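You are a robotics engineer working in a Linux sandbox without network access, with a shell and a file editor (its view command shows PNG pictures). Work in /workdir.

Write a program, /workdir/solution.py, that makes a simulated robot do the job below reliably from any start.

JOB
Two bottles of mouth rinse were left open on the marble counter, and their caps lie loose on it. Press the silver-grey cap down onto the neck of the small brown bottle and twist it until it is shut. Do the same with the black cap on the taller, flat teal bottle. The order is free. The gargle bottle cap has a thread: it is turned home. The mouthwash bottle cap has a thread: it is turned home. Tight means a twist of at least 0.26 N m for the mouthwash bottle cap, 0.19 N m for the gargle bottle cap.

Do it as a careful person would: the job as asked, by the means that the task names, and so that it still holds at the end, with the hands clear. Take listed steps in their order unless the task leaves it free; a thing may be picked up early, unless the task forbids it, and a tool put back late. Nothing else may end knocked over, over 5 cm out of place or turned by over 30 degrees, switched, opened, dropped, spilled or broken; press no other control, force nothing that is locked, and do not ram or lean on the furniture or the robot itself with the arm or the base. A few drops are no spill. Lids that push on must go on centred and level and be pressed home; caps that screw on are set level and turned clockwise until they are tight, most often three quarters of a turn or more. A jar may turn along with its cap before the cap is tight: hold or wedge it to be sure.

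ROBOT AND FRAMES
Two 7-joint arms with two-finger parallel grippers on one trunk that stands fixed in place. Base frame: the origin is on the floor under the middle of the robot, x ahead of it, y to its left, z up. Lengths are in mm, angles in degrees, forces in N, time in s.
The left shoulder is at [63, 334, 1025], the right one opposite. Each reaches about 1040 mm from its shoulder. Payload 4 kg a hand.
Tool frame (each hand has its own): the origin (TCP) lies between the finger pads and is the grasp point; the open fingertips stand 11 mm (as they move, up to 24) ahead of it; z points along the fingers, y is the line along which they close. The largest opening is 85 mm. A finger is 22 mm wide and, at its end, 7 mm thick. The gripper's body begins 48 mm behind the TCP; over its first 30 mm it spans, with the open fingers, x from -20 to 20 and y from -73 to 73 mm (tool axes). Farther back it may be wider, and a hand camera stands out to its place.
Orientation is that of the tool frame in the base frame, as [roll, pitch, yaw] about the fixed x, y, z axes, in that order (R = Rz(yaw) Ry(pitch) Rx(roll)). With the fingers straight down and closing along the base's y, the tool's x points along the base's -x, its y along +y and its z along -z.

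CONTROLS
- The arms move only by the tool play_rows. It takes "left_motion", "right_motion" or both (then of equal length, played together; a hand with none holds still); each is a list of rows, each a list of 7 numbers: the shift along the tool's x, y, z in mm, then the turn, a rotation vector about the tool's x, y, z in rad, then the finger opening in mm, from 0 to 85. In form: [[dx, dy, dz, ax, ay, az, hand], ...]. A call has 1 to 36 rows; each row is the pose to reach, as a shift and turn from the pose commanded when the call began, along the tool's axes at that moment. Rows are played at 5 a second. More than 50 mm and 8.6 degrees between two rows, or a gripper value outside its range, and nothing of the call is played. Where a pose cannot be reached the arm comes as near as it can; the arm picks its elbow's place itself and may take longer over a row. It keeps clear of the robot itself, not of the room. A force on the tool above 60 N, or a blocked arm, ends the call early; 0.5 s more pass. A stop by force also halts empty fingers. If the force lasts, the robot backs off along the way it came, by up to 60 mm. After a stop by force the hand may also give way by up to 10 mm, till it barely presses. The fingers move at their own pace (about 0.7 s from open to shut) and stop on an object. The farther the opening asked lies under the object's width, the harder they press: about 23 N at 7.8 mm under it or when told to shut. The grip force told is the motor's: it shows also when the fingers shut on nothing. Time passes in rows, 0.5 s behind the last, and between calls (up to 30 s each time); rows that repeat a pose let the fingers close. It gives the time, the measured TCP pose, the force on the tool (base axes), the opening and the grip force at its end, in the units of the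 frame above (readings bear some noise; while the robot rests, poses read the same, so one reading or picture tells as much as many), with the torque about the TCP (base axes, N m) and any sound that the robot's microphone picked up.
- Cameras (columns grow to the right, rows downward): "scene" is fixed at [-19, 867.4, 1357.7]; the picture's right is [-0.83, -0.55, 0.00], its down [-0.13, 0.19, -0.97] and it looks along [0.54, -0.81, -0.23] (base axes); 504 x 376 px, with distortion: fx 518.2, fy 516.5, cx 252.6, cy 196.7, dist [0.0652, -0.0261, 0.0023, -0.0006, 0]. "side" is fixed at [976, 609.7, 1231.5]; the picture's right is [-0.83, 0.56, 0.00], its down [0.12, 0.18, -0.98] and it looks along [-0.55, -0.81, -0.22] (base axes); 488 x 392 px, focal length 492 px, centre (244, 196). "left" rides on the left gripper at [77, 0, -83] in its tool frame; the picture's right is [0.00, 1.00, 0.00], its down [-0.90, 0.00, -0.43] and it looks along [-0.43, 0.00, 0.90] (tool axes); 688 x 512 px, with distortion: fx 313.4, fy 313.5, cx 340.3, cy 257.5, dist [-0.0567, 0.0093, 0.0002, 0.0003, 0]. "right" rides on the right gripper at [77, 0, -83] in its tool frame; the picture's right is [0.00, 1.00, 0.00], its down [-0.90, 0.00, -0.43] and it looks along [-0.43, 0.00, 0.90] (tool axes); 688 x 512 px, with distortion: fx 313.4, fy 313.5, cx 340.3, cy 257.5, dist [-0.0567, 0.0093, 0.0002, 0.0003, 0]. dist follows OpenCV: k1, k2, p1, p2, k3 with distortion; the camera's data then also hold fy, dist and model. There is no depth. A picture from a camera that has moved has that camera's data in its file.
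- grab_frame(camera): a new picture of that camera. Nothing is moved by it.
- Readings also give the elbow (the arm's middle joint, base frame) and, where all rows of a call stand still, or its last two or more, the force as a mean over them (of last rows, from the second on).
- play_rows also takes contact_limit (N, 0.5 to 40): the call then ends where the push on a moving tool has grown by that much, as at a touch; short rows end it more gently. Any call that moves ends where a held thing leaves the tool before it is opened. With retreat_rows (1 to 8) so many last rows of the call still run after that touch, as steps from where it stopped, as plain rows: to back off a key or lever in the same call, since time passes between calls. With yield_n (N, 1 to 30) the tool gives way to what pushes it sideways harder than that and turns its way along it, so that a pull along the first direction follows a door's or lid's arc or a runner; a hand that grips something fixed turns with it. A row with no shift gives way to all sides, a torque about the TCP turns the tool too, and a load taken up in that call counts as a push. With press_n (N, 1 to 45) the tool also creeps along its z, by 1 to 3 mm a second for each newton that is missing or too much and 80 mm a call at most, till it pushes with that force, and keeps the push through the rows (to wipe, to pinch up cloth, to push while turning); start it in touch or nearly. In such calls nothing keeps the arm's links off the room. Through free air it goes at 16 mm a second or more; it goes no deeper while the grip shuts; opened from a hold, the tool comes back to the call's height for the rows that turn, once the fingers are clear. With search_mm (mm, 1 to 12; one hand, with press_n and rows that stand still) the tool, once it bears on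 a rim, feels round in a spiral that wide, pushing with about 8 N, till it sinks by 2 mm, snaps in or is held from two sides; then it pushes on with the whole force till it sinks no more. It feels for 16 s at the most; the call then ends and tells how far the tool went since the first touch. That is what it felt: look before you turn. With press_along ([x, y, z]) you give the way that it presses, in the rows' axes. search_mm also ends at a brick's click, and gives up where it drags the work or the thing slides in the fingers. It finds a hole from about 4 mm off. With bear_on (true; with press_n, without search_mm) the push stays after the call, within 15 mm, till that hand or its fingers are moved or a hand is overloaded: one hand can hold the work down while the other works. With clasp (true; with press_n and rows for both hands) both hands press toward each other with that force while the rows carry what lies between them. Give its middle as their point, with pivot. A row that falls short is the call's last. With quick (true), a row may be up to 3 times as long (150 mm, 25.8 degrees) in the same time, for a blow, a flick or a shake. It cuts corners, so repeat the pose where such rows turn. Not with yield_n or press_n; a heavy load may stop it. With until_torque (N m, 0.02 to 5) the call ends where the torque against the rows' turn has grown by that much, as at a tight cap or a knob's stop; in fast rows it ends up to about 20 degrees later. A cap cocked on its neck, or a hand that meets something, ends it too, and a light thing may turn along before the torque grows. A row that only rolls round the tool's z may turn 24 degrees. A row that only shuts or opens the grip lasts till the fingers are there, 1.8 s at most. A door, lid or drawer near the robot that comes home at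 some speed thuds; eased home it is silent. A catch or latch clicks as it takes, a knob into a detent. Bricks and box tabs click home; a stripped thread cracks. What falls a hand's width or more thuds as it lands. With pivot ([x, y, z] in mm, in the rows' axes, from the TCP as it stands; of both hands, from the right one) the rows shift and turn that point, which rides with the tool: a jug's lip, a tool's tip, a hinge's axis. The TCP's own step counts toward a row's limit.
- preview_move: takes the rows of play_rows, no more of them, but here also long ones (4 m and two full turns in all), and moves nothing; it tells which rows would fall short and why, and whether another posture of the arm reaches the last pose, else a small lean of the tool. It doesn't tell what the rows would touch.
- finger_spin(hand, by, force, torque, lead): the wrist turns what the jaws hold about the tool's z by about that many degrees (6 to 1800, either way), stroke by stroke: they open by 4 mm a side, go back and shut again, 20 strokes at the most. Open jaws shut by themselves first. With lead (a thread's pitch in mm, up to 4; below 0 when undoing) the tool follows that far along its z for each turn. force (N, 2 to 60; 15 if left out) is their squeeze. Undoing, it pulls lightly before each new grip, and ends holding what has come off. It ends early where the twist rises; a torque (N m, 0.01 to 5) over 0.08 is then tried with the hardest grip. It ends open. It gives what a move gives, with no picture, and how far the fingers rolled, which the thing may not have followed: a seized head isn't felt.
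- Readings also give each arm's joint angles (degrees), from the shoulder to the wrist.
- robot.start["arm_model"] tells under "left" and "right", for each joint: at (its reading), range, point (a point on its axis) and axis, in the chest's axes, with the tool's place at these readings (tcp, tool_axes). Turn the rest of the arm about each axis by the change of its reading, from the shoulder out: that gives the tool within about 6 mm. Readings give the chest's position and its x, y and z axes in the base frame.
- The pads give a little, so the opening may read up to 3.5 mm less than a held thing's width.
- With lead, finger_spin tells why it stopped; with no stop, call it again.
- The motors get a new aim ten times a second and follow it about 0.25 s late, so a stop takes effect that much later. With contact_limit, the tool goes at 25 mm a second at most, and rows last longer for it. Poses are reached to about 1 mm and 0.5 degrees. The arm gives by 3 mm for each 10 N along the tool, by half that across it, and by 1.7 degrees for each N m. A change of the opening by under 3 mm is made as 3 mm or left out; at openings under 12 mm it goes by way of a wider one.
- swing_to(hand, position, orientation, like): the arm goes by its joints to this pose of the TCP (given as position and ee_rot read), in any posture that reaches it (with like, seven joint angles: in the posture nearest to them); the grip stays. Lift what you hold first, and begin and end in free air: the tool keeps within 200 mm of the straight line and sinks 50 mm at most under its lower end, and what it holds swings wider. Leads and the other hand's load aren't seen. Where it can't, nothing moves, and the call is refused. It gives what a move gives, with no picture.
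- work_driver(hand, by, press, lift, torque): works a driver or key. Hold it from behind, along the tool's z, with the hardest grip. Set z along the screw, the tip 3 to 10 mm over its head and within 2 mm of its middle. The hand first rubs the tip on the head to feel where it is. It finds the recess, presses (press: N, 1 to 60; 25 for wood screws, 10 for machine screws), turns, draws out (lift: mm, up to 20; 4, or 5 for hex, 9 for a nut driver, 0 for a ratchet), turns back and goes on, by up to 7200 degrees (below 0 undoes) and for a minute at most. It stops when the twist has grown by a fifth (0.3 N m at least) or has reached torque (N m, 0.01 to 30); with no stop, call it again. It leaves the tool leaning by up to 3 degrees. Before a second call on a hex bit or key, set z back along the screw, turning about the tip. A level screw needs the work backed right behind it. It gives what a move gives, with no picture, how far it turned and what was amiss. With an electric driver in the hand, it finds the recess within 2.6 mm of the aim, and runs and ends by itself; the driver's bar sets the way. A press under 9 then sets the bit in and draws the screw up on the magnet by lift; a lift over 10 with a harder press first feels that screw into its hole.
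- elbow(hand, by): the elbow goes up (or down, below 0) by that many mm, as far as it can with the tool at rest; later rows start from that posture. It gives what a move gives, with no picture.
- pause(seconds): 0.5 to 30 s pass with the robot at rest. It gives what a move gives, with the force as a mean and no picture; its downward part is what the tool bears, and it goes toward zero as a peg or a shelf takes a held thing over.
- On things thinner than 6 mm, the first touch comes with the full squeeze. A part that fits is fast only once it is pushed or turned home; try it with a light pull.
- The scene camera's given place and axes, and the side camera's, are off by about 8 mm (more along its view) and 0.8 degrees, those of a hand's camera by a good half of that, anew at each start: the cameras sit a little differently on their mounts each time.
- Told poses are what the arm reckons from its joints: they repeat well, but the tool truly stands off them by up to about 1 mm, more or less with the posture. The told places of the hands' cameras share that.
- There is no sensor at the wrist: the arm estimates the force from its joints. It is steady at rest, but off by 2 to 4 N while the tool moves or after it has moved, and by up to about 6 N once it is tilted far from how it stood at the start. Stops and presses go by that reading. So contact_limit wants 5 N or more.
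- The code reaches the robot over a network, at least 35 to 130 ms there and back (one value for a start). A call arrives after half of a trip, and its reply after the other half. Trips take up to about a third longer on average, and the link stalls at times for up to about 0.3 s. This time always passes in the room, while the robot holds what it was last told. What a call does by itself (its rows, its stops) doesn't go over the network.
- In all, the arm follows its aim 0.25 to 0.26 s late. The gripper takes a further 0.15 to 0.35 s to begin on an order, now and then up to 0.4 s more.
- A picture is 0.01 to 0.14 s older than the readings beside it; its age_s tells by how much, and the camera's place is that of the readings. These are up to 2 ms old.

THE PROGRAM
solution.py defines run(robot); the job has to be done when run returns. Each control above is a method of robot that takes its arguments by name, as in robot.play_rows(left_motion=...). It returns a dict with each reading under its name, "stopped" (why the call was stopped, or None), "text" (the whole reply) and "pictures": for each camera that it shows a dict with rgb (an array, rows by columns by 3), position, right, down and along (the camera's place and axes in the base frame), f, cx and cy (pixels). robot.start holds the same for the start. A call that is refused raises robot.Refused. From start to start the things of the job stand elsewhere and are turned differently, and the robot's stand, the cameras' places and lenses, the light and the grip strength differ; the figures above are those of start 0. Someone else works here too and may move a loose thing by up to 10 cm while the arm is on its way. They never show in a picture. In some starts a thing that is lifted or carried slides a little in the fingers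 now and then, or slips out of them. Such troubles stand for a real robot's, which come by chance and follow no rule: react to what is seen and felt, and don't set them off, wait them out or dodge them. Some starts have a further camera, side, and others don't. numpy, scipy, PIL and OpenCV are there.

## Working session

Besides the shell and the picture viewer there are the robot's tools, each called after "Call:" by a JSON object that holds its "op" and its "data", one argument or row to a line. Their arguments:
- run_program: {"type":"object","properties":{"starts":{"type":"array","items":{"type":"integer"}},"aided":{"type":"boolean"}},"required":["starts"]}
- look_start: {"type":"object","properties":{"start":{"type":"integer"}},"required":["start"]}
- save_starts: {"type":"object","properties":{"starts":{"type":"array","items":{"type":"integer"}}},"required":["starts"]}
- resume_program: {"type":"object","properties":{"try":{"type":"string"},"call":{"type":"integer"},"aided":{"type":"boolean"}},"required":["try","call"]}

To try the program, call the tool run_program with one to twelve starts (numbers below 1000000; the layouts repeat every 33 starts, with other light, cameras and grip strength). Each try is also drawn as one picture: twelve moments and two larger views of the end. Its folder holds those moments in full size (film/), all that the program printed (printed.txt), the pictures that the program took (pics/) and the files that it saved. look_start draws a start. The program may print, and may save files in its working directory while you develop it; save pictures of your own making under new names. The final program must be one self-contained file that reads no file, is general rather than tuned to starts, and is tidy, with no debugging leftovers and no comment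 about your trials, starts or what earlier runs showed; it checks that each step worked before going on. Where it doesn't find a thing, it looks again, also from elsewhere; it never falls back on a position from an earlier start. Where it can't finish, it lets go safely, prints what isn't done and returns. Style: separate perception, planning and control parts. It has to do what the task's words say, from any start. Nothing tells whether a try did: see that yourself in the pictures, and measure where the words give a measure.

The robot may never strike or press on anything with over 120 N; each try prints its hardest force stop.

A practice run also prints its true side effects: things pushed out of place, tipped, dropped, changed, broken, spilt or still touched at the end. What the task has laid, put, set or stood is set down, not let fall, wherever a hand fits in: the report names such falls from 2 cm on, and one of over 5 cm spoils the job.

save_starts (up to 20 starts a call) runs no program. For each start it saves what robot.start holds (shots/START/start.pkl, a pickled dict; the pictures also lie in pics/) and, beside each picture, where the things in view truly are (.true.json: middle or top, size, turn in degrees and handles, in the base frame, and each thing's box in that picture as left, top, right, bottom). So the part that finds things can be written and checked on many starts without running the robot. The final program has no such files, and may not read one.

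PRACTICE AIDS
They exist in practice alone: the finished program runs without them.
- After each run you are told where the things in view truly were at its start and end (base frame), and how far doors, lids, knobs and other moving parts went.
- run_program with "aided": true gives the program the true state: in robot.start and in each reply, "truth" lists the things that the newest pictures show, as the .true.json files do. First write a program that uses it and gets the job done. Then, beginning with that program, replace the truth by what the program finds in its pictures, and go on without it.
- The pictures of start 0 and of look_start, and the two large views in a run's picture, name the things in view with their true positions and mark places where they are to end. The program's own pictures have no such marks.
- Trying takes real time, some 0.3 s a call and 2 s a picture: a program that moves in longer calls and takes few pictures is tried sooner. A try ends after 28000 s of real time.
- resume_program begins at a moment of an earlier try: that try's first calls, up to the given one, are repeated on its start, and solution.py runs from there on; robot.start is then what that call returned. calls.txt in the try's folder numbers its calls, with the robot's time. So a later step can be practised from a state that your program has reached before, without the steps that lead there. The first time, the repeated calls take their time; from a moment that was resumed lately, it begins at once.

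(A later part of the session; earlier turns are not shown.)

```bash
cd /workdir; cat src/30_planning.py
```

```text
# ======================================================================================
# Planning: which hand takes what from where, and along which paths
# ======================================================================================

MARGINS = (14.0, 5.0)      # room kept around the hand: the first that can be had
LEAST_MARGIN = 2.5         # what is left of it once a plan is under way
ROOMY = 35.0               # more room than this is no better
CAP_LIFT, BOTTLE_LIFT = 14.0, 25.0      # low, but with room for the load to slide in the fingers
CAP_OPENING = 62.0
CAP_GRIP_HEIGHT, CAP_GRIP_LEAD = 12.0, 14.0
CAP_BELOW_TCP = CAP_GRIP_HEIGHT + CAP_GRIP_LEAD
HOVER_GAP = 7.0
STROKE = 104.0             # the capping hand's turn, half of it to either side of the holder's heading
# Ways to take a thing, as (pitch, height of the grip, how far its axis lies ahead of the TCP).
CAP_WAYS = [(90.0, CAP_GRIP_HEIGHT, CAP_GRIP_LEAD), (72.0, 14.5, CAP_GRIP_LEAD), (55.0, 16.5, CAP_GRIP_LEAD)]
BOTTLE_WAYS = {GARGLE: [(20.0, 60.0, 6.0), (40.0, 66.0, 10.0), (55.0, 68.0, 16.0)],
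               MOUTHWASH: [(15.0, 140.0, 10.0), (32.0, 140.0, 16.0), (45.0, 142.0, 20.0)]}
STEEP, SHALLOW = 106.0, 28.0      # the pitches between which a hand tips a cap over
TWISTS = (0.0, -8.0, 8.0, -15.0, 15.0, -21.0, 21.0)    # the jaws square a flat bottle up


def rest_pose(hand):
    """Well to the side, where the other arm can't reach."""
    return make_pose((440.0, 470.0 * SIDE[hand], 1200.0), 20.0 * SIDE[hand], 50.0)


def start_pose(hand, pitch):
    """Where a reach begins: a level hand needs its wrist bent the other way than at rest."""
    if pitch > 45.0:
        return make_pose((500.0, 320.0 * SIDE[hand], 1180.0), 0.0, 50.0)
    return make_pose((620.0, 270.0 * SIDE[hand], 1170.0), -15.0 * SIDE[hand], 10.0)


def survey_poses(hand, elsewhere):
    """Three poses from which a hand overlooks the counter, out of two such sets."""
    usual = [(540, 150, 1135, -10, 40), (640, 110, 1150, 0, 65), (660, 290, 1150, -60, 50)]
    others = [(520, 60, 1150, 12, 48), (590, 200, 1170, -25, 62), (690, 230, 1145, -35, 55)]
    return np.array(others if elsewhere else usual) * (1, SIDE[hand], 1, SIDE[hand], 1)


def arm_span(hand, poses):
    """From the shoulder to the wrist."""
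    return poses[..., :3] - WRIST_TO_TCP * tool_axes(poses)[..., 2] - SHOULDER[hand]


def in_reach(hand, poses, spare=0.0):
    """Whether the arm has these poses within its length and its wrist's range, elbow up."""
    span = arm_span(hand, poses)
    length, outward = np.linalg.norm(span, axis=-1, keepdims=True), unit(span)
    cosine = np.clip((length ** 2 + FOREARM ** 2 - UPPER_ARM ** 2) / (2 * length * FOREARM), -1, 1)
    forearm = outward * cosine - unit(UP - outward * outward[..., 2:]) * np.sqrt(1 - cosine ** 2)
    bend = np.degrees(np.arccos(np.clip((forearm * tool_axes(poses)[..., 2]).sum(-1), -1, 1)))
    twist = np.abs(poses[..., 3] - bearing(span))
    return (length[..., 0] > 270) & (length[..., 0] < 727 - spare) & (bend < 113) & (twist < 150)


def sample(path, step=15.0):
    """Poses along a path, so that no part of the hand moves much more than a step between two."""
    poses = [path[0][None]]
    for a, b in zip(path, path[1:]):
        travel = np.linalg.norm((b - a)[:3]) + 3.0 * np.linalg.norm((b - a)[3:])
        poses.append(np.linspace(a, b, int(travel / step) + 2)[1:])
    return np.vstack(poses)


def path_length(path):
    return sum(np.linalg.norm((b - a) * (1, 1, 1, 2, 2)) for a, b in zip(path, path[1:]))


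class Space:
    """The room that one hand has. It may come close to the thing `near`; `load` is what it
    carries, as points in the tool frame; `partner` is the other hand's pose and opening."""

    def __init__(self, world, hand, opening, near=None, load=None, partner=None):
        self.world, self.hand, self.near, self.partner = world, hand, near, partner
        self.own = len(hand_points(opening))
        self.points = hand_points(opening) if load is None else np.vstack([hand_points(opening), load])

    def room(self, poses):
        """The least gap around the hand for each pose; below zero where the pose won't do."""
        gaps = np.full(len(poses), -1.0)
        reached = np.flatnonzero(in_reach(self.hand, poses))
        for part in np.array_split(reached, len(reached) // 100 + 1) if len(reached) else ():
            gaps[part] = self.gaps(poses[part])
        return gaps

    def along(self, path):
        poses = sample(path)
        if not in_reach(self.hand, poses).all():
            return -1.0
        coarse = self.gaps(poses[::4]).min()
        return coarse if coarse < LEAST_MARGIN else self.gaps(poses).min()

    def placed(self, poses):
        return self.points @ np.swapaxes(tool_axes(poses), 1, 2) + poses[:, None, :3]

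    def gaps(self, poses):
        points = self.placed(poses)
        own = points[:, :self.own]
        gaps = np.minimum(self.world.clutter.distance(points).min(axis=1), ROOMY)
        fouled = ((own[..., 0] > self.world.edge - 10) & (own[..., 2] < self.world.top + 2.5)).any(axis=1)
        for shape, thing in self.world.things.items():
            if shape == self.near:
                fouled |= thing.distance(own).min(axis=1) < 2.5
            else:
                gaps = np.minimum(gaps, thing.distance(points).min(axis=1))
        if self.partner is not None:
            pose, opening = self.partner
            local = (points - pose[:3]) @ tool_axes(pose)
            lows, highs = np.swapaxes(hand_boxes(opening), 0, 1)
            close = ((local > lows.min(0) - ROOMY) & (local < highs.max(0) + ROOMY)).all(axis=-1)
            outside = np.maximum(np.maximum(lows - local[close][:, None], local[close][:, None] - highs), 0)
            np.minimum.at(gaps, np.nonzero(close)[0], np.linalg.norm(outside, axis=-1).min(axis=1) - 4.0)
        return np.where(fouled, -1.0, gaps)


@dataclass(frozen=True, eq=False)
class Grasp:
    """A way to take a thing: the path runs from the start pose over `above` and the stand-off
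    to the grip. `twist` is the turn that the closing jaws give to a flat bottle."""
    hand: str
    thing: Thing
    opening: float
    path: list
    twist: float = 0.0
    cost: float = 0.0

    @property
    def grip(self):
        return self.path[-1]

    @property
    def load(self):
        """Points on the held thing in the tool frame, whether the jaws square it up or not."""
        held = [replace(self.thing, yaw=self.thing.yaw + twist).points() for twist in {0.0, self.twist}]
        return (np.vstack(held) - self.grip[:3]) @ tool_axes(self.grip)

    def pose_at(self, foot, heading):
        """The hand's pose with the held thing standing on `foot`."""
        offset = Rotation.from_euler("z", heading - self.grip[3], degrees=True).apply(
            self.grip[:3] - self.thing.foot)
        return make_pose((*(foot + offset)[:2], self.grip[2]), heading, self.grip[4])

    def lowered(self, pose):
        """This pose of the hand, at the height where the held thing stands."""
        return shifted(pose, (self.grip[2] - pose[2]) * UP)

    def thing_at(self, pose):
        """The held thing, with the hand at this pose."""
        turn = pose[3] - self.grip[3]
        offset = Rotation.from_euler("z", turn, degrees=True).apply(self.thing.foot - self.grip[:3])
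        return replace(self.thing, foot=pose[:3] + offset, yaw=self.thing.yaw + self.twist + turn)

    def aimed_at(self, seen):
        """The same grasp, of the thing as it is seen now."""
        grip = self.pose_at(seen.foot, self.grip[3] + seen.yaw - self.thing.yaw)
        return replace(self, thing=seen, path=[*self.path[:-1], shifted(grip, (seen.foot - self.thing.foot) * UP)])

    def carrying(self, world, partner=None):
        shape = self.thing.shape
        return Space(world.without(shape), self.hand, shape.width, load=self.load, partner=partner)


def grip_pose(thing, heading, pitch, height, lead):
    """The pose that has the thing's axis, at this height, `lead` ahead of the TCP."""
    pose = make_pose(thing.foot + height * UP, heading, pitch)
    return shifted(pose, -lead * tool_axes(pose)[:, 2])


def tipping_pose(cap, heading, pitch, height):
    """The pose that has the middle of a cap between the fingertips, at this height."""
    return grip_pose(cap, heading, pitch, height, 18.0)


def way_down(space, pose, margin):
    """A free path from the start pose to this one, from above, or None."""
    start = start_pose(space.hand, pose[4])
    homeward = level(bearing(SHOULDER[space.hand] - pose[:3]))
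    for pull, height in itertools.product((0, 60, 120, 180), (290, 220, 150)):
        above = shifted(pose, pull * homeward + max(space.world.top + height - pose[2], 0) * UP)
        if space.along([above, pose]) >= margin and space.along([start, above]) >= margin:
            return [start, above, pose]
    return None


def way_in(space, grip, margin):
    """A free path from the start pose over a stand-off to a grip pose, with its room, or None."""
    back = -tool_axes(grip)[:, 2]
    offs = [(45, 0)] if space.near in CAPS else [(85, 10), (55, 60), (10, 115)]
    for behind, over in offs:
        stand_off = shifted(grip, behind * back + over * UP)
        room = space.along([stand_off, grip])
        path = room >= margin and way_down(space, stand_off, min(room, margin + 8))
        if path:
            return [*path, grip], room
    return None


def way_out(space, pose, between_fingers):
    """A path back to the start pose, as free as can be had."""
    for margin in (*MARGINS, 0.0):
        if between_fingers:
            path = (way_in(space, pose, margin) or [None])[0]
        else:
            path = way_down(space, pose, margin)
        if path:
            return path[::-1]
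    back = shifted(pose, -(30.0 if between_fingers else 0.0) * tool_axes(pose)[:, 2])
    homeward = level(bearing(SHOULDER[space.hand] - pose[:3]))
    above = shifted(back, 90 * homeward * (pose[4] > 60) + max(space.world.top + 270 - back[2], 0) * UP)
    return [pose, back, above, start_pose(space.hand, pose[4])]


def grasps(world, hand, shape, ways, margin, partner=None, facing=None):
    """Grasps of a thing, best first. `ways` lists (pitch, grip height, lead); `facing` is the
    heading liked best, by default the one straight out from the shoulder."""
    thing = world.things[shape]
    outward = bearing(thing.foot - SHOULDER[hand])
    if shape.is_flat:
        headings = [(wrap(thing.yaw + end + twist), twist) for end in (0, 180) for twist in TWISTS]
    else:
        headings = [(outward + turn, 0.0) for turn in range(-120, 121, 10)]
    opening = CAP_OPENING if shape in CAPS else WIDE_OPEN
    space = Space(world, hand, opening, near=shape, partner=partner)
    options = [(grip_pose(thing, heading, *way), twist, 6.0 * rank)
               for rank, way in enumerate(ways) for heading, twist in headings]
    rooms = space.room(np.array([pose for pose, _, _ in options]))
    liked = outward if facing is None else facing
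    failures = [sum(path_length([pose, failed]) < 30.0 for failed in world.failed) for pose, _, _ in options]
    costs = [0.15 * abs(pose[3] - liked) + 0.6 * abs(twist) + extra + 20.0 * failed - room
             for (pose, twist, extra), room, failed in zip(options, rooms, failures)]
    usable = [index for index in np.argsort(costs) if rooms[index] >= margin and failures[index] < 2]
    for index in usable[:12]:
        found = way_in(space, options[index][0], margin)
        if found:
            path, room = found
            yield Grasp(hand, thing, opening, path, options[index][1],
                        costs[index] + rooms[index] - room)


@dataclass(frozen=True, eq=False)
class Move:
    """Take a thing with `grasp`, lift it, carry it through the poses of `path` and set it down."""
    grasp: Grasp
    path: list
    lift: float

    @property
    def end(self):
        return shifted(self.path[-1], -self.lift * UP)

    def poses_from(self, grip):
        """The path for a grip that isn't quite the planned one."""
        first = shifted(grip, self.lift * UP)
        return [first, *(shifted(pose, (first - pose)[2] * UP) for pose in self.path[1:])]


def plan_carry(world, grasp, end, margin, detours=True):
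    """A move low over the counter, to a pose that has the held thing standing, or None."""
    space = grasp.carrying(world)
    low = CAP_LIFT if grasp.thing.shape in CAPS else BOTTLE_LIFT
    for lift in (low, low + CAP_HEIGHT + 2):
        a, b = shifted(grasp.grip, lift * UP), shifted(end, lift * UP)
        if space.along([a, b]) >= margin:
            return Move(grasp, [a, b], lift)
        if not detours:
            return None
        vias = np.array([make_pose(a[:3] + reach * level(turn), heading, a[4])
                         for reach in (40, 80, 130, 190) for turn in np.arange(0.0, 360.0, 22.5)
                         for heading in {a[3], (a[3] + b[3]) / 2, b[3]}])
        vias = vias[[grasp.thing_at(via).foot[0] > world.edge + 30 for via in vias]]
        vias = vias[space.room(vias) >= margin]
        for via in sorted(vias, key=lambda via: path_length([a, via, b]))[:40]:
            if space.along([a, via]) >= margin and space.along([via, b]) >= margin:
                return Move(grasp, [a, via, b], lift)
    return None


def hover_pose(bottle, heading):
    """Where the capping hand has the cap just over the neck."""
    return make_pose(bottle.foot + (bottle.shape.height + HOVER_GAP + CAP_BELOW_TCP) * UP, heading, 90.0)


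def can_pick(hand, cap):
    pick = grip_pose(cap, 0.0, 90.0, CAP_GRIP_HEIGHT, CAP_GRIP_LEAD)
    return in_reach(hand, shifted(pick, 45 * UP), spare=3.0)


def plan_fetch(world, job, holder, hold, margin):
    """The capping hand's grasp of the cap and its path to the held bottle's neck, or None.
    It arrives with its fingers to the left and right of the cap as the holder's camera sees it."""
    capper, partner = OTHER[holder], (hold, job.bottle.width)
    hover = hover_pose(world.things[job.bottle], hold[3])
    closing_in = Space(world.without(job.cap), capper, job.cap.width, job.bottle, partner=partner)
    for grasp in itertools.islice(grasps(world, capper, job.cap, CAP_WAYS[:1], margin, partner, hold[3]), 2):
        space = grasp.carrying(world, partner)
        lifted = shifted(grasp.grip, CAP_LIFT * UP)
        vias = np.array([make_pose(hover[:3] + reach * level(turn), heading, 90.0)
                         for reach in (70, 100, 130) for turn in np.arange(0.0, 360.0, 20.0)
                         for heading in (hover[3], lifted[3])])
        vias = vias[vias[:, 0] > world.edge + 15]
        vias = vias[space.room(vias) >= margin]
        for via in sorted(vias, key=lambda via: path_length([lifted, via, hover]))[:16]:
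            if space.along([lifted, via]) >= margin and closing_in.along([via, hover]) >= margin:
                return grasp, [lifted, via, hover]
    return None


def plan_regrip(world, job, holder, hold):
    """The capping hand's grasp of a cap that already sits on the held bottle's neck."""
    bottle = world.things[job.bottle]
    space = Space(world, OTHER[holder], CAP_OPENING, job.bottle, partner=(hold, job.bottle.width))
    grip = grip_pose(bottle.seated_cap, hold[3], *CAP_WAYS[0])
    for margin in MARGINS:
        path = way_down(space, shifted(hover_pose(bottle, hold[3]), 8 * UP), margin)
        if path:
            return Grasp(OTHER[holder], bottle.seated_cap, CAP_OPENING, [*path, grip])
    raise Trouble(f"there is no room to reach the {job.cap.name} on its bottle")


def stations(world, job, grasp, margin):
    """Poses in which this grasp holds the bottle where the other hand can cap it, with costs."""
    capper = OTHER[grasp.hand]
    rest = world.without(job.bottle).without(job.cap)
    turning = Space(rest, capper, CAP_OPENING)
    found = []
    for inset, y in itertools.product((36, 46, 58, 75, 100), np.arange(-260.0, 261.0, 20.0)):
        bottle = Thing(job.bottle, np.array([world.edge + inset, y, world.top]))
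        hover = hover_pose(bottle, 0.0)
        if not in_reach(capper, hover, spare=5.0):
            continue
        sweep = np.array([shifted(hover_pose(bottle, turn), -25 * UP) for turn in range(-150, 151, 30)])
        room = turning.gaps(sweep).min()
        if room < margin:
            continue
        strain = max(np.linalg.norm(arm_span(capper, hover)) - 695, 0)
        for heading in -SIDE[grasp.hand] * np.arange(-10.0, 91.0, 10.0):
            pose = grasp.pose_at(bottle.foot, heading)
            turns = np.array([hover_pose(bottle, heading + way * STROKE / 2) for way in (-1, 1)])
            if in_reach(capper, turns).all() and grasp.thing_at(pose).points()[:, 0].min() > world.edge + 5:
                found.append((pose, 0.1 * path_length([grasp.grip, pose]) + 0.6 * max(70 - inset, 0)
                              + 0.5 * strain - 0.5 * room))
    if not found:
        return []
    rooms = grasp.carrying(world).room(np.array([pose for pose, _ in found]))
    ranked = [(pose, cost - room) for (pose, cost), room in zip(found, rooms) if room >= margin]
    return [pose for pose, _ in sorted(ranked, key=lambda station: station[1])]


def spread(poses, count, apart):
    """The first poses of a list that aren't much like an earlier one."""
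    chosen = []
    for pose in poses:
        if len(chosen) < count and all(path_length([pose, other]) >= apart for other in chosen):
            chosen.append(pose)
    return chosen


def plan_holds(world, job, holder, margin):
    """Moves by which this hand brings the bottle to a station, best first. If the world has the
    cap in it, the other hand must be able to fetch that, too."""
    cap = world.things.get(job.cap)
    if cap and not can_pick(OTHER[holder], cap):
        return
    for grasp in itertools.islice(grasps(world, holder, job.bottle, job.holds, margin), 2):
        options = [hold for hold in stations(world, job, grasp, margin)
                   if not cap or grasp.thing_at(hold).distance(cap.foot) > 55]
        blocked = []
        for hold in spread(options, 16, apart=25.0):
            if not cap or plan_fetch(world.with_thing(grasp.thing_at(hold)), job, holder, hold, margin):
                move = plan_carry(world, grasp, hold, margin, detours=False)
                if move:
                    yield move
                else:
                    blocked.append(hold)
        yield from filter(None, (plan_carry(world, grasp, hold, margin) for hold in blocked[:4]))


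def plan_shift(world, shape, places, margin, headings, accept=None):
    """How one hand takes a thing to one of these places (the earlier the better) and leaves it
    there. `headings` gives a grasp's possible headings at the end; `accept` judges the result."""
    for way in (CAP_WAYS if shape in CAPS else BOTTLE_WAYS[shape]) if places else ():
        options = [grasp for hand in HANDS
                   for grasp in itertools.islice(grasps(world, hand, shape, [way], margin), 3)]
        for grasp in sorted(options, key=lambda grasp: grasp.cost):
            ends = np.array([grasp.pose_at(place, heading) for place in places for heading in headings(grasp)])
            ends = ends[Space(world.without(shape), grasp.hand, grasp.opening, load=grasp.load).room(ends) >= margin]
            for end in spread(ends, 4, apart=45.0 if accept else 8.0):
                after = world.with_thing(grasp.thing_at(end))
                can_leave = way_in(Space(after, grasp.hand, grasp.opening, near=shape), end, margin)
                move = can_leave and plan_carry(world, grasp, end, margin)
                if move and (accept is None or accept(after)):
                    return move
    return None


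def free_places(world, shape, insets, apart):
    """Places near the counter's edge and away from the other things, the nearest first."""
    places = [np.array([world.edge + inset, y, world.top])
              for inset in insets for y in np.arange(-330.0, 331.0, 30.0)]
    places = [place for place in places if world.clutter.distance(place + 15 * UP) > 50 and all(
        other.distance(place) > apart for other in world.without(shape).things.values())]
    return sorted(places, key=lambda place: np.linalg.norm(place - world.things[shape].foot))


def plan_cap_shift(world, job, holder, margin):
    """How the cap gets to where it is out of the bottle's way, and can be fetched during the hold."""
    caps = [Thing(job.cap, place) for place in free_places(world, job.cap, (42, 62, 90, 120), 65)
            if can_pick(OTHER[holder], Thing(job.cap, place + (8, 0, 0)))]
    for hold in itertools.islice(plan_holds(world.without(job.cap), job, holder, margin), 16):
        swept = hold.grasp.carrying(world).placed(sample([*hold.grasp.path[2:], *hold.path], 30.0))
        held = hold.grasp.thing_at(hold.end)
        places = (cap.foot for cap in caps
                  if held.distance(cap.foot) > 70 and cap.distance(swept).min() > margin + 6
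                  and plan_fetch(world.with_thing(held).with_thing(cap), job, holder, hold.end, margin + 3))
        move = plan_shift(world, job.cap, list(itertools.islice(places, 3)), margin,
                          lambda grasp: (grasp.grip[3], -30.0 * SIDE[grasp.hand]))
        if move:
            return move
    return None


def plan_start(world, job, holder, margin):
    """With the bottle where it is: the move to a station or, failing that, the cap's move that
    clears the way to one. None if there is neither."""
    for hand in (holder, OTHER[holder]):
        for move in plan_holds(world, job, hand, margin):
            return move
    return plan_cap_shift(world, job, holder, margin) if job.cap in world.things else None


def plan_job(world, job):
    """The next move for a bottle that isn't shut yet, and whether it is the one for capping.
    Otherwise it puts the cap or the bottle where capping becomes possible."""
    bottle, cap = world.things.get(job.bottle), world.things.get(job.cap)
    if not bottle or not (cap or bottle.capped):
        raise Trouble(f"the {(job.cap if bottle else job.bottle).name} doesn't show")
    holder = max(HANDS, key=lambda hand: np.linalg.norm((cap or bottle).foot - SHOULDER[hand]))
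    for margin in MARGINS:
        move = plan_start(world, job, holder, margin)
        if move:
            return move, move.grasp.thing is bottle
        move = plan_shift(world, job.bottle, free_places(world, job.bottle, (90, 125, 160), 80), margin,
                          lambda grasp: (-10.0 * SIDE[holder], -30.0 * SIDE[grasp.hand]),
                          lambda after: plan_start(after, job, holder, margin))
        if move:
            return move, False
    raise Trouble(f"there is no room to take the {job.bottle.name} and its cap")


def plan_return(world, home):
    """The move that takes a bottle back to where it stood, or right next to that."""
    for margin, (reach, slack) in itertools.product(MARGINS, ((0, 0), (12, 10), (28, 18))):
        places = [home.foot] + [home.foot + reach * level(turn) for turn in np.arange(0.0, 360.0, 45.0) if reach]

        def headings(grasp):
            heading = grasp.grip[3] + wrap(home.yaw - grasp.thing.yaw - grasp.twist)
            return sorted({heading, heading - slack, heading + slack}, key=lambda h: abs(h - heading))

        move = plan_shift(world, home.shape, places, margin, headings)
        if move:
            return move
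    raise Trouble(f"there is no room to put the {home.shape.name} back")



def plan_tipping(world, shape):
    """The move that brings a cap to a place and heading where the hand can tip it over. The hand
    points across the arm there, so that the wrist doesn't come to lie straight on the way."""
    cap = world.things[shape]
    places = [cap.foot] * bool(cap.foot[0] > world.edge + 32) + free_places(world, shape, (36, 60, 90), 60)
    for margin, way, hand in itertools.product(MARGINS, CAP_WAYS, HANDS):
        space = Space(world.without(shape), hand, CAP_OPENING, near=shape)
        for grasp in itertools.islice(grasps(world, hand, shape, [way], margin), 2):
            for place, turn in itertools.product(places, (-60, 60, -40, 40, -80, 80, -100, 100)):
                end = grasp.pose_at(place, bearing(place - SHOULDER[hand]) + turn)
                sweep = [tipping_pose(grasp.thing_at(end), end[3], pitch, CAP_RADIUS) for pitch in (STEEP, SHALLOW)]
                can_tip = space.along([end, *sweep]) >= margin and way_in(space, end, margin)
                move = can_tip and plan_carry(world, grasp, end, margin, detours=False)
                if move:
                    return move
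    raise Trouble(f"there is no room to turn the {shape.name} over")
```

```bash
cd /workdir; cat src/40_control.py src/50_job.py
```

```text
# ======================================================================================
# Control: the arms, the fingers and the cameras
# ======================================================================================

TRAVEL, CAREFUL, GENTLE = 170.0, 90.0, 55.0      # mean speeds in mm/s
ROWS_PER_SECOND, MAX_ROWS = 5, 36
TOUCH, BUMP = 10.0, 14.0                         # contact limits in N
GIVE = 1.7                                       # degrees by which an arm gives for each N m


class Arm:
    """One arm with its hand. `readings` is shared by both arms and kept up to date by each."""

    def __init__(self, robot, hand, readings):
        self.robot, self.hand, self.readings = robot, hand, readings
        self.opening = WIDE_OPEN
        self.heading = 0.0

    def read(self, name):
        return np.array(self.readings[f"{self.hand}_{name}"], dtype=float)

    @property
    def position(self):
        return self.read("position")

    @property
    def axes(self):
        return Rotation.from_euler("xyz", self.read("ee_rot"), degrees=True).as_matrix()

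    @property
    def pose(self):
        _, y, z = self.axes.T
        heading = self.heading + wrap(bearing(np.cross(UP, y)) - self.heading)
        return make_pose(self.position, heading, np.degrees(np.arctan2(-z[2], z @ level(heading))))

    @property
    def width(self):
        return float(self.read("gripper_width"))

    @property
    def strain(self):
        """The torque about the upright on the resting hand, but for an offset. It is told by how
        far the arm gives, which is steadier than the arm's own estimate."""
        return self.pose[3] / GIVE

    def call(self, control, **arguments):
        try:
            reply = getattr(self.robot, control)(**arguments)
        except self.robot.Refused as refusal:
            raise Trouble(f"the {self.hand} arm refused a move: {refusal}") from refusal
        self.readings.update(reply)
        return reply

    def play(self, steps, **options):
        """Plays rows, given as shift and turn in the tool's axes; the fingers keep their order."""
        rows = [[*map(float, step), float(self.opening)] for step in steps]
        return self.call("play_rows", **{f"{self.hand}_motion": rows}, **options)

    def swing(self, pose):
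        """Goes by the joints, through free air, into the posture that has the elbow up. Where the
        arm finds no way, it tries once more from a little higher."""
        if path_length([self.pose, pose]) < 10.0:
            return
        angles = Rotation.from_matrix(tool_axes(pose)).as_euler("xyz", degrees=True)
        aim = dict(hand=self.hand, position=pose[:3].tolist(), orientation=angles.tolist(),
                   like=[0.0, 10.0, 0.0, 100.0, 0.0, 50.0 if pose[4] > 45.0 else -45.0, 0.0])
        try:
            self.call("swing_to", **aim)
        except Trouble:
            self.steer(shifted(self.pose, 25.0 * UP))
            self.call("swing_to", **aim)
        self.heading = pose[3]
        self.expect(pose)

    def steer(self, pose, speed=GENTLE, **options):
        """Moves straight to a pose, easing in and out. Returns why it stopped early, or None."""
        start, position, axes = self.pose, self.position, self.axes
        change = pose - start
        seconds = max(np.linalg.norm(change[:3]) / speed, np.linalg.norm(change[3:]) / min(0.3 * speed, 25.0))
        count = int(np.ceil(seconds * ROWS_PER_SECOND)) + 1
        if count > MAX_ROWS:
            return self.steer(start + change / 2, speed, **options) or self.steer(pose, speed, **options)
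        shares = np.arange(1, count + 1) / count
        poses = start + (shares ** 2 * (3 - 2 * shares))[:, None] * change
        turns = Rotation.from_matrix(axes.T @ tool_axes(poses)).as_rotvec()
        reply = self.play(np.hstack([(poses[:, :3] - position) @ axes, turns]), **options)
        self.heading = (start[3] + pose[3]) / 2
        return reply["stopped"]

    def move(self, pose, speed=GENTLE, **options):
        """Moves straight to a pose, and makes up for it if the arm's aim lay off, as after a press."""
        for _ in range(2):
            stopped = self.steer(pose, speed, **options)
            if stopped:
                raise Trouble(f"the {self.hand} hand was {stopped}")
            if np.linalg.norm(pose[:3] - self.position) < 2.5:
                break
        self.expect(pose)

    def follow(self, path, speed, **options):
        for pose in path:
            if path_length([self.pose, pose]) > 1.5:
                self.move(pose, speed, **options)

    def roll(self, angle, pivot=np.zeros(3), **options):
        """Turns about the tool's z through a point of the tool frame, clockwise for a hand that
        points down."""
        count = int(np.ceil(abs(angle) / 8.0))
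        turns = Rotation.from_euler("z", np.linspace(0, angle, count + 1)[1:, None], degrees=True)
        stopped = self.play(np.hstack([pivot - turns.apply(pivot), turns.as_rotvec()]), **options)["stopped"]
        if stopped:
            raise Trouble(f"the {self.hand} hand was {stopped}")

    def press(self, force, seconds):
        self.play([np.zeros(6)] * round(seconds * ROWS_PER_SECOND), press_n=force)

    def wait(self, seconds):
        self.call("pause", seconds=seconds)

    def expect(self, pose):
        miss = pose - self.pose
        if np.linalg.norm(miss[:3]) > 9.0 or np.linalg.norm(miss[3:]) > 4.0:
            raise Trouble(f"the {self.hand} hand fell short of its aim by {np.linalg.norm(miss[:3]):.0f} mm")

    def set_fingers(self, opening):
        self.opening = opening
        self.play([np.zeros(6)])

    def holds(self, shape):
        """Whether the fingers are shut on something of this width; a flat thing may be askew in them."""
        return self.opening < shape.width and -5.0 < self.width - shape.width < (11.0 if shape.is_flat else 4.0)

    def grip(self, shape):
        self.set_fingers(0.0)
        if abs(self.width - shape.width) > 2.0:
            self.wait(1.0)
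        if not self.holds(shape):
            raise Trouble(f"the fingers shut to {self.width:.0f} mm, which isn't the {shape.name}")

    def picture(self):
        """A picture from the hand at rest, with the tool's position and axes and the opening."""
        self.wait(0.5)
        reply = self.robot.grab_frame(camera=self.hand)
        return reply["pictures"][self.hand], self.position, self.axes, self.width



# ======================================================================================
# The job
# ======================================================================================

EASE = 9.0                 # by which the fingers open to let a thing stand between them
SEAT_FORCE = 8.0
MOST_STROKES = 4           # a cap that still turns freely after these has missed the thread
SEAL_TWIST = 0.13          # from here on, a cap counts as resisting
WANTED_RESERVE, LEAST_RESERVE = 0.17, 0.08      # over the twist asked: the torque is an estimate
LOOK_EVERY = 40.0          # on the way down to a bottle, which someone may move meanwhile
PATIENCE = 6               # setbacks after which a cap is given up
ROUNDS = 24


class Handler:
    """Looks at things, takes, carries and leaves them, and keeps the picture of the world."""

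    def __init__(self, robot):
        readings = dict(robot.start)
        self.arms = {hand: Arm(robot, hand, readings) for hand in HANDS}
        self.eyes = Eyes()
        self.world = None
        self.homes = {}        # bottle: where it stood when it was first taken
        self.grasps = {}       # hand: its grasp, from the first move till it has withdrawn
        self.trails = {}       # hand: the way back to where its load can be set down
        self.fallen = set()    # things that have slipped out of the fingers
        self.upside_down = set()

    def look(self, hand):
        return self.eyes.prepare(View(hand, *self.arms[hand].picture()))

    def survey(self, elsewhere):
        views = []
        for hand, arm in self.arms.items():
            arm.swing(rest_pose(hand))
        for hand, arm in self.arms.items():
            for pose in survey_poses(hand, elsewhere):
                arm.move(pose, TRAVEL)
                views.append(View(hand, *arm.picture()))
            arm.swing(rest_pose(hand))
        self.world = self.eyes.survey(views, self.world)

    def aim(self, grasp, close=False, slack=15.0):
        """Looks at the thing again and returns the grasp, set right by what is seen."""
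        shape = grasp.thing.shape
        seen = self.eyes.track(self.look(grasp.hand), grasp.thing, close)
        if seen is None or np.linalg.norm(seen.foot - grasp.thing.foot) > slack:
            raise Trouble(f"the {shape.name} isn't where it was")
        if close and grasp.grip[4] < 25.0:
            self.world = self.world.levelled(seen.foot[2])
        self.world = self.world.with_thing(seen)
        self.grasps[grasp.hand] = grasp.aimed_at(seen)
        return self.grasps[grasp.hand]

    def approach(self, grasp):
        """Takes the open hand to a grasp's stand-off, with an eye on a bottle that it goes for."""
        arm, thing = self.arms[grasp.hand], grasp.thing
        start, above, stand_off, _ = grasp.path
        arm.swing(start)
        arm.set_fingers(grasp.opening)
        self.grasps[grasp.hand] = grasp
        arm.follow([above], TRAVEL)
        legs = 1 if thing.shape in CAPS else int(path_length([above, stand_off]) / LOOK_EVERY) + 1
        for pose in np.linspace(above, stand_off, legs + 1)[1:]:
            if thing.shape not in CAPS and self.eyes.has_gone(self.look(grasp.hand), thing):
                raise Trouble(f"the {thing.shape.name} isn't where it was")
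            arm.follow([pose], CAREFUL, contact_limit=BUMP)

    def take(self, grasp):
        self.approach(grasp)
        stand_off = grasp.path[-2]
        for share in (0.5, 1.0):
            grasp = self.aim(grasp)
            self.arms[grasp.hand].move(stand_off + share * (grasp.grip - stand_off), contact_limit=BUMP)
        return self.close_on(self.aim(grasp, close=True))

    def close_on(self, grasp):
        arm, shape = self.arms[grasp.hand], grasp.thing.shape
        arm.follow([grasp.grip], GENTLE)
        arm.grip(shape)
        self.trails[grasp.hand] = []
        if shape not in CAPS:
            self.homes.setdefault(shape, grasp.thing)
        return grasp

    def as_it_stands(self, grasp):
        """The grasp of a thing that has just been set down, from where the hand is."""
        pose = self.arms[grasp.hand].pose
        return replace(grasp, thing=self.world.things[grasp.thing.shape], path=[pose], twist=0.0)

    def carry(self, grasp, poses):
        arm = self.arms[grasp.hand]
        for pose in poses:
            arm.move(pose, GENTLE)
            if not arm.holds(grasp.thing.shape):
                raise Trouble(f"the {grasp.thing.shape.name} left the fingers")
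            self.trails[grasp.hand].append(pose)

    def set_down(self, grasp):
        """Lowers the held thing till it stands, and eases the fingers off it."""
        arm = self.arms[grasp.hand]
        pose = grasp.lowered(arm.pose)
        arm.steer(shifted(pose, -0.5 * UP), 12.0, contact_limit=TOUCH)
        arm.set_fingers(grasp.thing.shape.width + EASE)
        del self.trails[grasp.hand]
        self.world = self.world.with_thing(grasp.thing_at(pose))
        arm.move(pose)

    def bring(self, grasp, move):
        self.carry(grasp, move.poses_from(grasp.grip))
        self.set_down(grasp)

    def put_back(self, grasp):
        """Takes a carried thing back the way it came. One that has slipped out is below the hand."""
        arm = self.arms[grasp.hand]
        arm.wait(1.0)
        if arm.holds(grasp.thing.shape):
            self.carry(grasp, self.trails[grasp.hand][::-1])
            self.set_down(grasp)
        else:
            self.world = self.world.with_thing(grasp.thing_at(grasp.lowered(arm.pose)))
            self.fallen.add(grasp.thing.shape)
            del self.trails[grasp.hand]

    def withdraw(self, hand):
        """Puts back what the hand still carries, and takes it to its rest."""
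        arm, grasp = self.arms[hand], self.grasps.get(hand)
        if hand in self.trails:
            self.put_back(grasp)
        if grasp:
            arm.set_fingers(grasp.opening)
            shape, other = grasp.thing.shape, self.arms[OTHER[hand]]
            space = Space(self.world, hand, grasp.opening, shape, partner=(other.pose, round(other.width)))
            thing = self.world.things.get(shape)
            path = way_out(space, arm.pose, thing is not None and thing.distance(arm.position) < 25.0)
            arm.follow(path[1:2], GENTLE)
            arm.follow(path[2:], TRAVEL)
            del self.grasps[hand]
        arm.swing(rest_pose(hand))
        arm.set_fingers(WIDE_OPEN)

    def shift(self, move):
        self.bring(self.take(move.grasp), move)
        self.withdraw(move.grasp.hand)

    def turn_over(self, move):
        """Turns a cap over. The hand tips it onto its side, turns back round it with the fingers
        eased, so that it can't roll away, and tips it once more."""
        self.bring(self.take(move.grasp), move)
        arm, heading = self.arms[move.grasp.hand], move.end[3]
        cap = self.world.things[move.grasp.thing.shape]
        for taken_at, left_at in ((11.0, 20.0), (CAP_RADIUS, 15.5)):
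            arm.move(tipping_pose(cap, heading, STEEP, taken_at))
            arm.grip(cap.shape)
            arm.follow([tipping_pose(cap, heading, pitch, 27.0) for pitch in (STEEP, SHALLOW)], GENTLE)
            arm.move(tipping_pose(cap, heading, SHALLOW, left_at))
            arm.set_fingers(cap.shape.width + EASE)
        self.upside_down.discard(cap.shape)
        arm.move(shifted(move.end, 5.0 * UP))
        self.withdraw(arm.hand)

    def hold_at_station(self, move):
        """Brings a bottle to its station and grips it anew, since it may have slid on the way."""
        grasp = self.take(move.grasp)
        way_back = replace(move, path=move.poses_from(grasp.grip)[::-1])
        station = move.grasp.thing_at(move.end).foot
        for _ in range(3):
            self.bring(grasp, move)
            grasp = self.close_on(self.aim(self.as_it_stands(grasp), close=True, slack=TRACKING_REACH))
            self.aim(grasp, close=True)
            grasp = self.grasps[grasp.hand] = self.as_it_stands(grasp)
            end = grasp.pose_at(station, move.end[3])
            if np.linalg.norm((end - grasp.grip)[:4]) < 6.0:
                break
            move = Move(grasp, [grasp.grip, end], BOTTLE_LIFT)
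        return grasp, way_back


class Capping:
    """Puts a job's cap on its bottle, which one hand holds at a station with the grasp `hold`."""

    def __init__(self, handler, job, hold):
        self.handler, self.job, self.bottle, self.heading = handler, job, hold.thing, hold.grip[3]
        self.holder, self.capper = handler.arms[hold.hand], handler.arms[OTHER[hold.hand]]
        self.seat = None       # the capper's pose on the neck's axis
        self.trail = []        # the way that the cap has come

    def fetch(self):
        handler, job = self.handler, self.job
        fetches = (plan_fetch(handler.world, job, self.holder.hand, self.holder.pose, margin)
                   for margin in (*MARGINS, LEAST_MARGIN))
        for grasp, path in filter(None, fetches):
            grasp = handler.take(grasp)
            handler.world = handler.world.without(job.cap)
            return handler.carry(grasp, [shifted(grasp.grip, CAP_LIFT * UP), *path[1:]])
        raise Trouble(f"there is no room to fetch the {job.cap.name}")

    def find_on_neck(self):
        """Takes up the work on a cap that is on the neck already."""
        grasp = plan_regrip(self.handler.world, self.job, self.holder.hand, self.holder.pose)
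        self.handler.approach(grasp)
        self.capper.move(grasp.grip, contact_limit=BUMP)
        self.seat = grasp.grip

    def centre(self, aside):
        """Brings the cap's rim just over the neck, as the holder's camera sees both. Returns the
        rim's middle in the capper's tool frame."""
        target = self.bottle.foot + (self.bottle.shape.height + HOVER_GAP) * UP + aside * level(self.heading)
        below = CAP_BELOW_TCP
        for _ in range(5):
            views = [self.handler.look(arm.hand) for arm in (self.holder, self.capper)]
            rim, offset = self.handler.eyes.held_cap(*views, self.job.cap, below)
            if np.linalg.norm((target - rim) * (1, 1, 0.4)) < 1.3:
                return offset @ self.capper.axes
            below = -offset[2]
            self.capper.move(shifted(self.capper.pose, target - rim), contact_limit=BUMP)
        raise Trouble(f"the {self.job.cap.name} doesn't come to rest over the neck")

    def set_on(self, aside):
        """Presses the cap down onto the neck, and turns it under that push so that the thread catches."""
        capper, rim = self.capper, self.centre(aside)
        capper.roll(-STROKE / 2, rim)
        self.trail = self.handler.trails.pop(capper.hand)
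        capper.press(SEAT_FORCE, seconds=2.8)
        capper.roll(STROKE, rim, press_n=SEAT_FORCE)
        self.seat = make_pose(capper.position + capper.axes @ rim + CAP_BELOW_TCP * UP, self.heading, 90.0)

    def lift_off(self):
        self.grip_anew(0.0)
        self.capper.move(hover_pose(self.bottle, self.heading), contact_limit=TOUCH)
        self.handler.trails[self.capper.hand] = self.trail

    def grip_anew(self, turn):
        self.capper.set_fingers(CAP_OPENING)
        self.capper.move(make_pose(self.seat[:3], self.heading + turn, 90.0), TRAVEL)
        self.capper.grip(self.job.cap)

    def stroke(self, wanted):
        """Turns the cap clockwise, by small steps once it resists, till the twist is as wanted or the
        stroke is at its end. Returns the greatest twist that has come through to the holder."""
        self.grip_anew(STROKE / 2)
        relaxed, turned, twist = self.holder.strain, 0.0, 0.0
        while twist < wanted and turned < STROKE - 4.0:
            step = 10.0 if twist < SEAL_TWIST else 1.3
            self.capper.roll(step)
            turned += step
            twist = max(twist, relaxed - self.holder.strain)
        return twist

    def screw_home(self):
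        """Turns the cap on, stroke by stroke, and returns the greatest twist that it has borne."""
        wanted, twist = self.job.tight + WANTED_RESERVE, 0.0
        for _ in range(MOST_STROKES):
            twist = max(twist, self.stroke(wanted))
            if twist >= wanted:
                break
        return twist

    def run(self):
        """A cap looks alike from both ends: one that has fallen and then finds no thread is upside down."""
        cap, asides, least = self.job.cap, [2.0, -2.0], self.job.tight + LEAST_RESERVE
        if self.bottle.capped:
            self.find_on_neck()
        else:
            self.fetch()
            self.set_on(0.0)
        while (twist := self.screw_home()) < least and asides:
            self.lift_off()
            if cap in self.handler.fallen and self.trail:
                self.handler.upside_down.add(cap)
                raise Trouble(f"the {cap.name} turns freely, as it does upside down")
            print(f"the {cap.name} turns freely; setting it on anew")
            self.set_on(asides.pop(0))
        self.capper.set_fingers(CAP_OPENING)
        self.capper.move(shifted(self.capper.pose, 22.0 * UP))
        if twist < least:
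            raise Trouble(f"the {cap.name} doesn't get tight")
        print(f"the {cap.name} is tight: it has borne a twist of {twist:.2f} N m")


class Worker:
    """Goes round by round: looks over the counter, and does the next thing that is left to do."""

    def __init__(self, robot):
        self.handler = Handler(robot)
        self.shut = set()
        self.setbacks = dict.fromkeys(JOBS, 0)

    def is_shut(self, job):
        bottle = self.handler.world.things.get(job.bottle) if self.handler.world else None
        return job in self.shut and bottle is not None and bottle.capped

    def is_home(self, job):
        home = self.handler.homes.get(job.bottle)
        bottle = home and self.handler.world.things.get(job.bottle)
        return not home or (bottle is not None and np.linalg.norm(bottle.foot - home.foot) < 35.0
                            and abs(wrap(bottle.yaw - home.yaw)) < 26.0)

    def wants_cap(self, job):
        return not self.is_shut(job) and self.setbacks[job] < PATIENCE

    def wants_return(self, job):
        return not self.is_home(job) and self.setbacks[job] < PATIENCE + 2

    def advance(self, job):
        handler = self.handler
        if not self.wants_cap(job):
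            return handler.shift(plan_return(handler.world, handler.homes[job.bottle]))
        if job.cap in handler.upside_down and job.cap in handler.world.things:
            return handler.turn_over(plan_tipping(handler.world, job.cap))
        move, for_capping = plan_job(handler.world, job)
        if not for_capping:
            return handler.shift(move)
        hold, way_back = handler.hold_at_station(move)
        Capping(handler, job, hold).run()
        self.shut.add(job)
        handler.withdraw(OTHER[hold.hand])
        handler.bring(hold, way_back)
        handler.withdraw(hold.hand)

    def let_go(self):
        """Withdraws both hands, the later one first; tells whether they have come clear."""
        handler = self.handler
        busy = list(handler.grasps)[::-1]
        if busy:
            handler.world = replace(handler.world, failed=(*handler.world.failed, handler.grasps[busy[0]].grip))
        for hand in dict.fromkeys([*busy, *HANDS]):
            for _ in range(3):
                try:
                    handler.withdraw(hand)
                    break
                except Trouble as trouble:
                    print(trouble)
        return not handler.grasps

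    def work(self):
        for _ in range(ROUNDS):
            job = None
            try:
                self.handler.survey(elsewhere=sum(self.setbacks.values()) % 2 == 1)
                left = [job for job in JOBS if self.wants_cap(job) or self.wants_return(job)]
                if not left:
                    break
                job = min(left, key=lambda job: self.setbacks[job] // 2)
                self.advance(job)
            except (Trouble, ValueError, cv2.error) as trouble:      # the latter from a picture that shows too little
                print(f"{trouble}; letting go and looking again")
                for each in [job] if job else JOBS:
                    self.setbacks[each] += 1
                if not self.let_go():
                    break

    def report(self):
        for job in JOBS:
            if not self.is_shut(job):
                print(f"not done: the {job.cap.name} isn't tight on its bottle")
            if not self.is_home(job):
                print(f"not done: the {job.bottle.name} isn't back at its place")


def run(robot):
    worker = Worker(robot)
    worker.work()
    worker.report()
```

```bash
cd /workdir; cat tools/off.py; echo ------; cat tools/k28.py; echo ------; cat tools/p.sh tools/mk.sh; ls tools; ls runs/030_start82 runs/030_start82/pics | head -40
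```

```text
# offline helpers, appended after the sources
import pickle,sys,time,glob,os
np.set_printoptions(precision=2,suppress=True,linewidth=200)
def shots(run):
    out=[]; f=open(f'/workdir/runs/{run}/shots.pkls','rb')
    while True:
        try: out.append(pickle.load(f))
        except Exception: return out
def mkview(e):
    p=dict(e['pic']); h=e['cam']; st=e['state']
    if 'png' in p: p['rgb']=cv2.imdecode(p.pop('png'),1)
    v=View(h,p,np.array(st[h+'_position']),Rotation.from_euler('xyz',st[h+'_ee_rot'],degrees=True).as_matrix(),st[h+'_gripper_width']); v.e=e
    return v
def TR(es):
    T={}
    for e in (es if isinstance(es,list) else [es]):
        for t in e['truth'] or []: T[t['name']]=t
    return T
def tthing(T,shape):
    t=T[shape.name]; return Thing(shape,np.array([*t['centre'][:2],t['foot_top_z'][0]]),t['yaw'])
def surveys(S):
    out=[];cur=[]
    for e in S:
        if e['tag'].endswith('survey') or e['tag']=='s': cur.append(e)
        if len(cur)==6: out.append(cur); cur=[]
    return out
def load_run(run):
    return pickle.load(open(f'/workdir/runs/{run}/shots.pkl','rb')) if run.startswith('010') else shots(run)
RUNS=['010_start2','010_start5','010_start16','010_start18','011_start1']+[f'012_start{s}' for s in (0,3,4,6,7,8,9)]
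def sheet(imgs, cols, path, scale=1.0):
    h=max(i.shape[0] for i in imgs); w=max(i.shape[1] for i in imgs)
    S=np.zeros(((len(imgs)+cols-1)//cols*h,cols*w,3),np.uint8)
    for k,i in enumerate(imgs):
        r,c=divmod(k,cols); i=np.clip(i,0,255).astype(np.uint8)
        S[r*h:r*h+i.shape[0],c*w:c*w+i.shape[1]]=i[...,None] if i.ndim==2 else i[...,::-1]
    if scale!=1: S=cv2.resize(S,None,fx=scale,fy=scale,interpolation=cv2.INTER_AREA if scale<1 else cv2.INTER_CUBIC)
    cv2.imwrite(path,S)
FULL=['011_start1']+[f'012_start{s}' for s in (3,4,6,7,8,9)]
def aims(S):
    """(index, shape, stage) of the aim pictures"""
    out=[]; i=0
    while i<len(S):
        if S[i]['tag'].endswith('aim'):
            j=i
            while j+1<len(S) and S[j+1]['tag']==S[i]['tag'] and S[j+1]['cam']==S[i]['cam']: j+=1
            T=TR(S[max(0,j-12):j+1]); p=np.array(S[j]['state'][S[j]['cam']+'_position'])
            sh=min([s for s in LOOKS if s.name in T],key=lambda s:tthing(T,s).distance(p))
            if j-i==3 or 'take' not in S[i]['tag']: out+=[(k,sh,k-i if 'take' in S[i]['tag'] else 4) for k in range(i,j+1)]
            i=j
        i+=1
    return out
def ready(e,cal):
    v=mkview(e); v.mount(*cal[0][v.hand]); v.balance(cal[3][v.hand]); return v
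def draw(v,th,col,parts=None,im=None):
    im=v.rgb.copy() if im is None else im
    for p in v.camera.project(outline(v,th,parts or LOOKS[th.shape].parts)[0]): cv2.circle(im,tuple(np.round(p).astype(int)),1,col,-1)
    return im
def centres(S):
    out=[]
    for i,e in enumerate(S):
        if e['tag'].endswith('centre_cap'):
            T=TR(e); p=np.array(e['state'][e['cam']+'_position'])
            job=min([j for j in JOBS if j.bottle.name in T],key=lambda j:tthing(T,j.bottle).distance(p)); out.append((i,job))
    return out
------
run=sys.argv[1]; S=shots(run); E=Eyes(); E.set_up([mkview(e) for e in surveys(S)[0]]); ims=[]
for n in eval(sys.argv[2]):
    i=next(i for i,e in enumerate(S) if e['n']==n); a,b=[E.prepare(mkview(S[k])) for k in (i,i+1)]
    tcp=find_fingers(a,b,BLACK_CAP); print(n,tcp-b.tool_position, b.opening)
    im=cv2.resize(a.rgb,None,fx=3,fy=3,interpolation=cv2.INTER_CUBIC); im=np.clip(im*1.8,0,255).astype(np.uint8)
    facing = np.sign((a.camera.position - b.tool_position) @ b.tool_axes[:, 0])
    sides = (b.opening / 2 + PAD_FACE[:, None]) * (1, -1)
    lines = grid_of([11 * facing], sides.ravel(), np.arange(4.0, 19.0))[0].reshape(-1, 3)@b.tool_axes.T
    for c,col in ((b.tool_position,(0,255,0)),(tcp,(255,0,0))):
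        for p in a.camera.project(lines+c): cv2.circle(im,tuple(np.round(p*3+1).astype(int)),1,col,-1)
    c=(a.camera.project(tcp[None]-10*UP)[0]*3).astype(int); ims.append(im[max(c[1]-300,0):c[1]+300,max(c[0]-380,0):c[0]+380])
sheet(ims,2,'/workdir/view/a.png')
------
#!/bin/bash
cd /workdir; t=$1; shift; cat src/10*.py src/20*.py src/30*.py tools/off.py tools/$t.py > /tmp/p_$t.py; OMP_NUM_THREADS=1 OPENBLAS_NUM_THREADS=1 python3 /tmp/p_$t.py "$@"
#!/bin/bash
cd /workdir
case $1 in
 truth) (cat src/10_models.py; sed -n '/^CLUT/,/return Clutter/p' tools/tw.py; cat tools/truth_eyes.py src/30_planning.py src/40_control.py src/50_job.py tools/dev.py) > solution.py;;
 dev) cat src/*.py tools/dev.py > solution.py;;
 final) cat src/*.py > solution.py;;
esac
python3 -c "import ast;ast.parse(open('/workdir/solution.py').read())" && wc -l solution.py
ba.py
ba2.py
ba3.py
c1.py
dev.py
e2.py
e3.py
e4.py
e5.py
ed.py
f1.py
geo.py
h1.py
k1.py
k10.py
k11.py
k12.py
k13.py
k14.py
k15.py
k16.py
k17.py
k18.py
k19.py
k2.py
k20.py
k21.py
k22.py
k23.py
k24.py
k25.py
k26.py
k27.py
k28.py
k3.py
k4.py
k5.py
k6.py
k7.py
k8.py
k9.py
layouts.json
lib.py
maps.pkl
mk.sh
off.py
p.sh
sheet.py
slide.py
slide2.py
sum.sh
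t.sh
t1.py
t2.py
truth_eyes.py
tw.py
tw_series.py
v1.py
v2.py
v3.py
v4.py
x.sh
x1.py
x2.py
x3.py
x4.py
x5.py
xd.sh
runs/030_start82:
calls.txt
film
film.png
log.txt
pics
printed.txt
shots.pkls
solution.py

runs/030_start82/pics:
000_left.json
000_left.png
000_right.json
000_right.png
000_scene.json
000_scene.png
000_side.json
000_side.png
007_left.json
007_left.png
011_left.json
011_left.png
015_left.json
015_left.png
020_right.json
020_right.png
023_right.json
023_right.png
027_right.json
027_right.png
035_right.json
035_right.png
039_right.json
039_right.png
042_right.json
042_right.png
046_right.json
046_right.png
049_right.json
```

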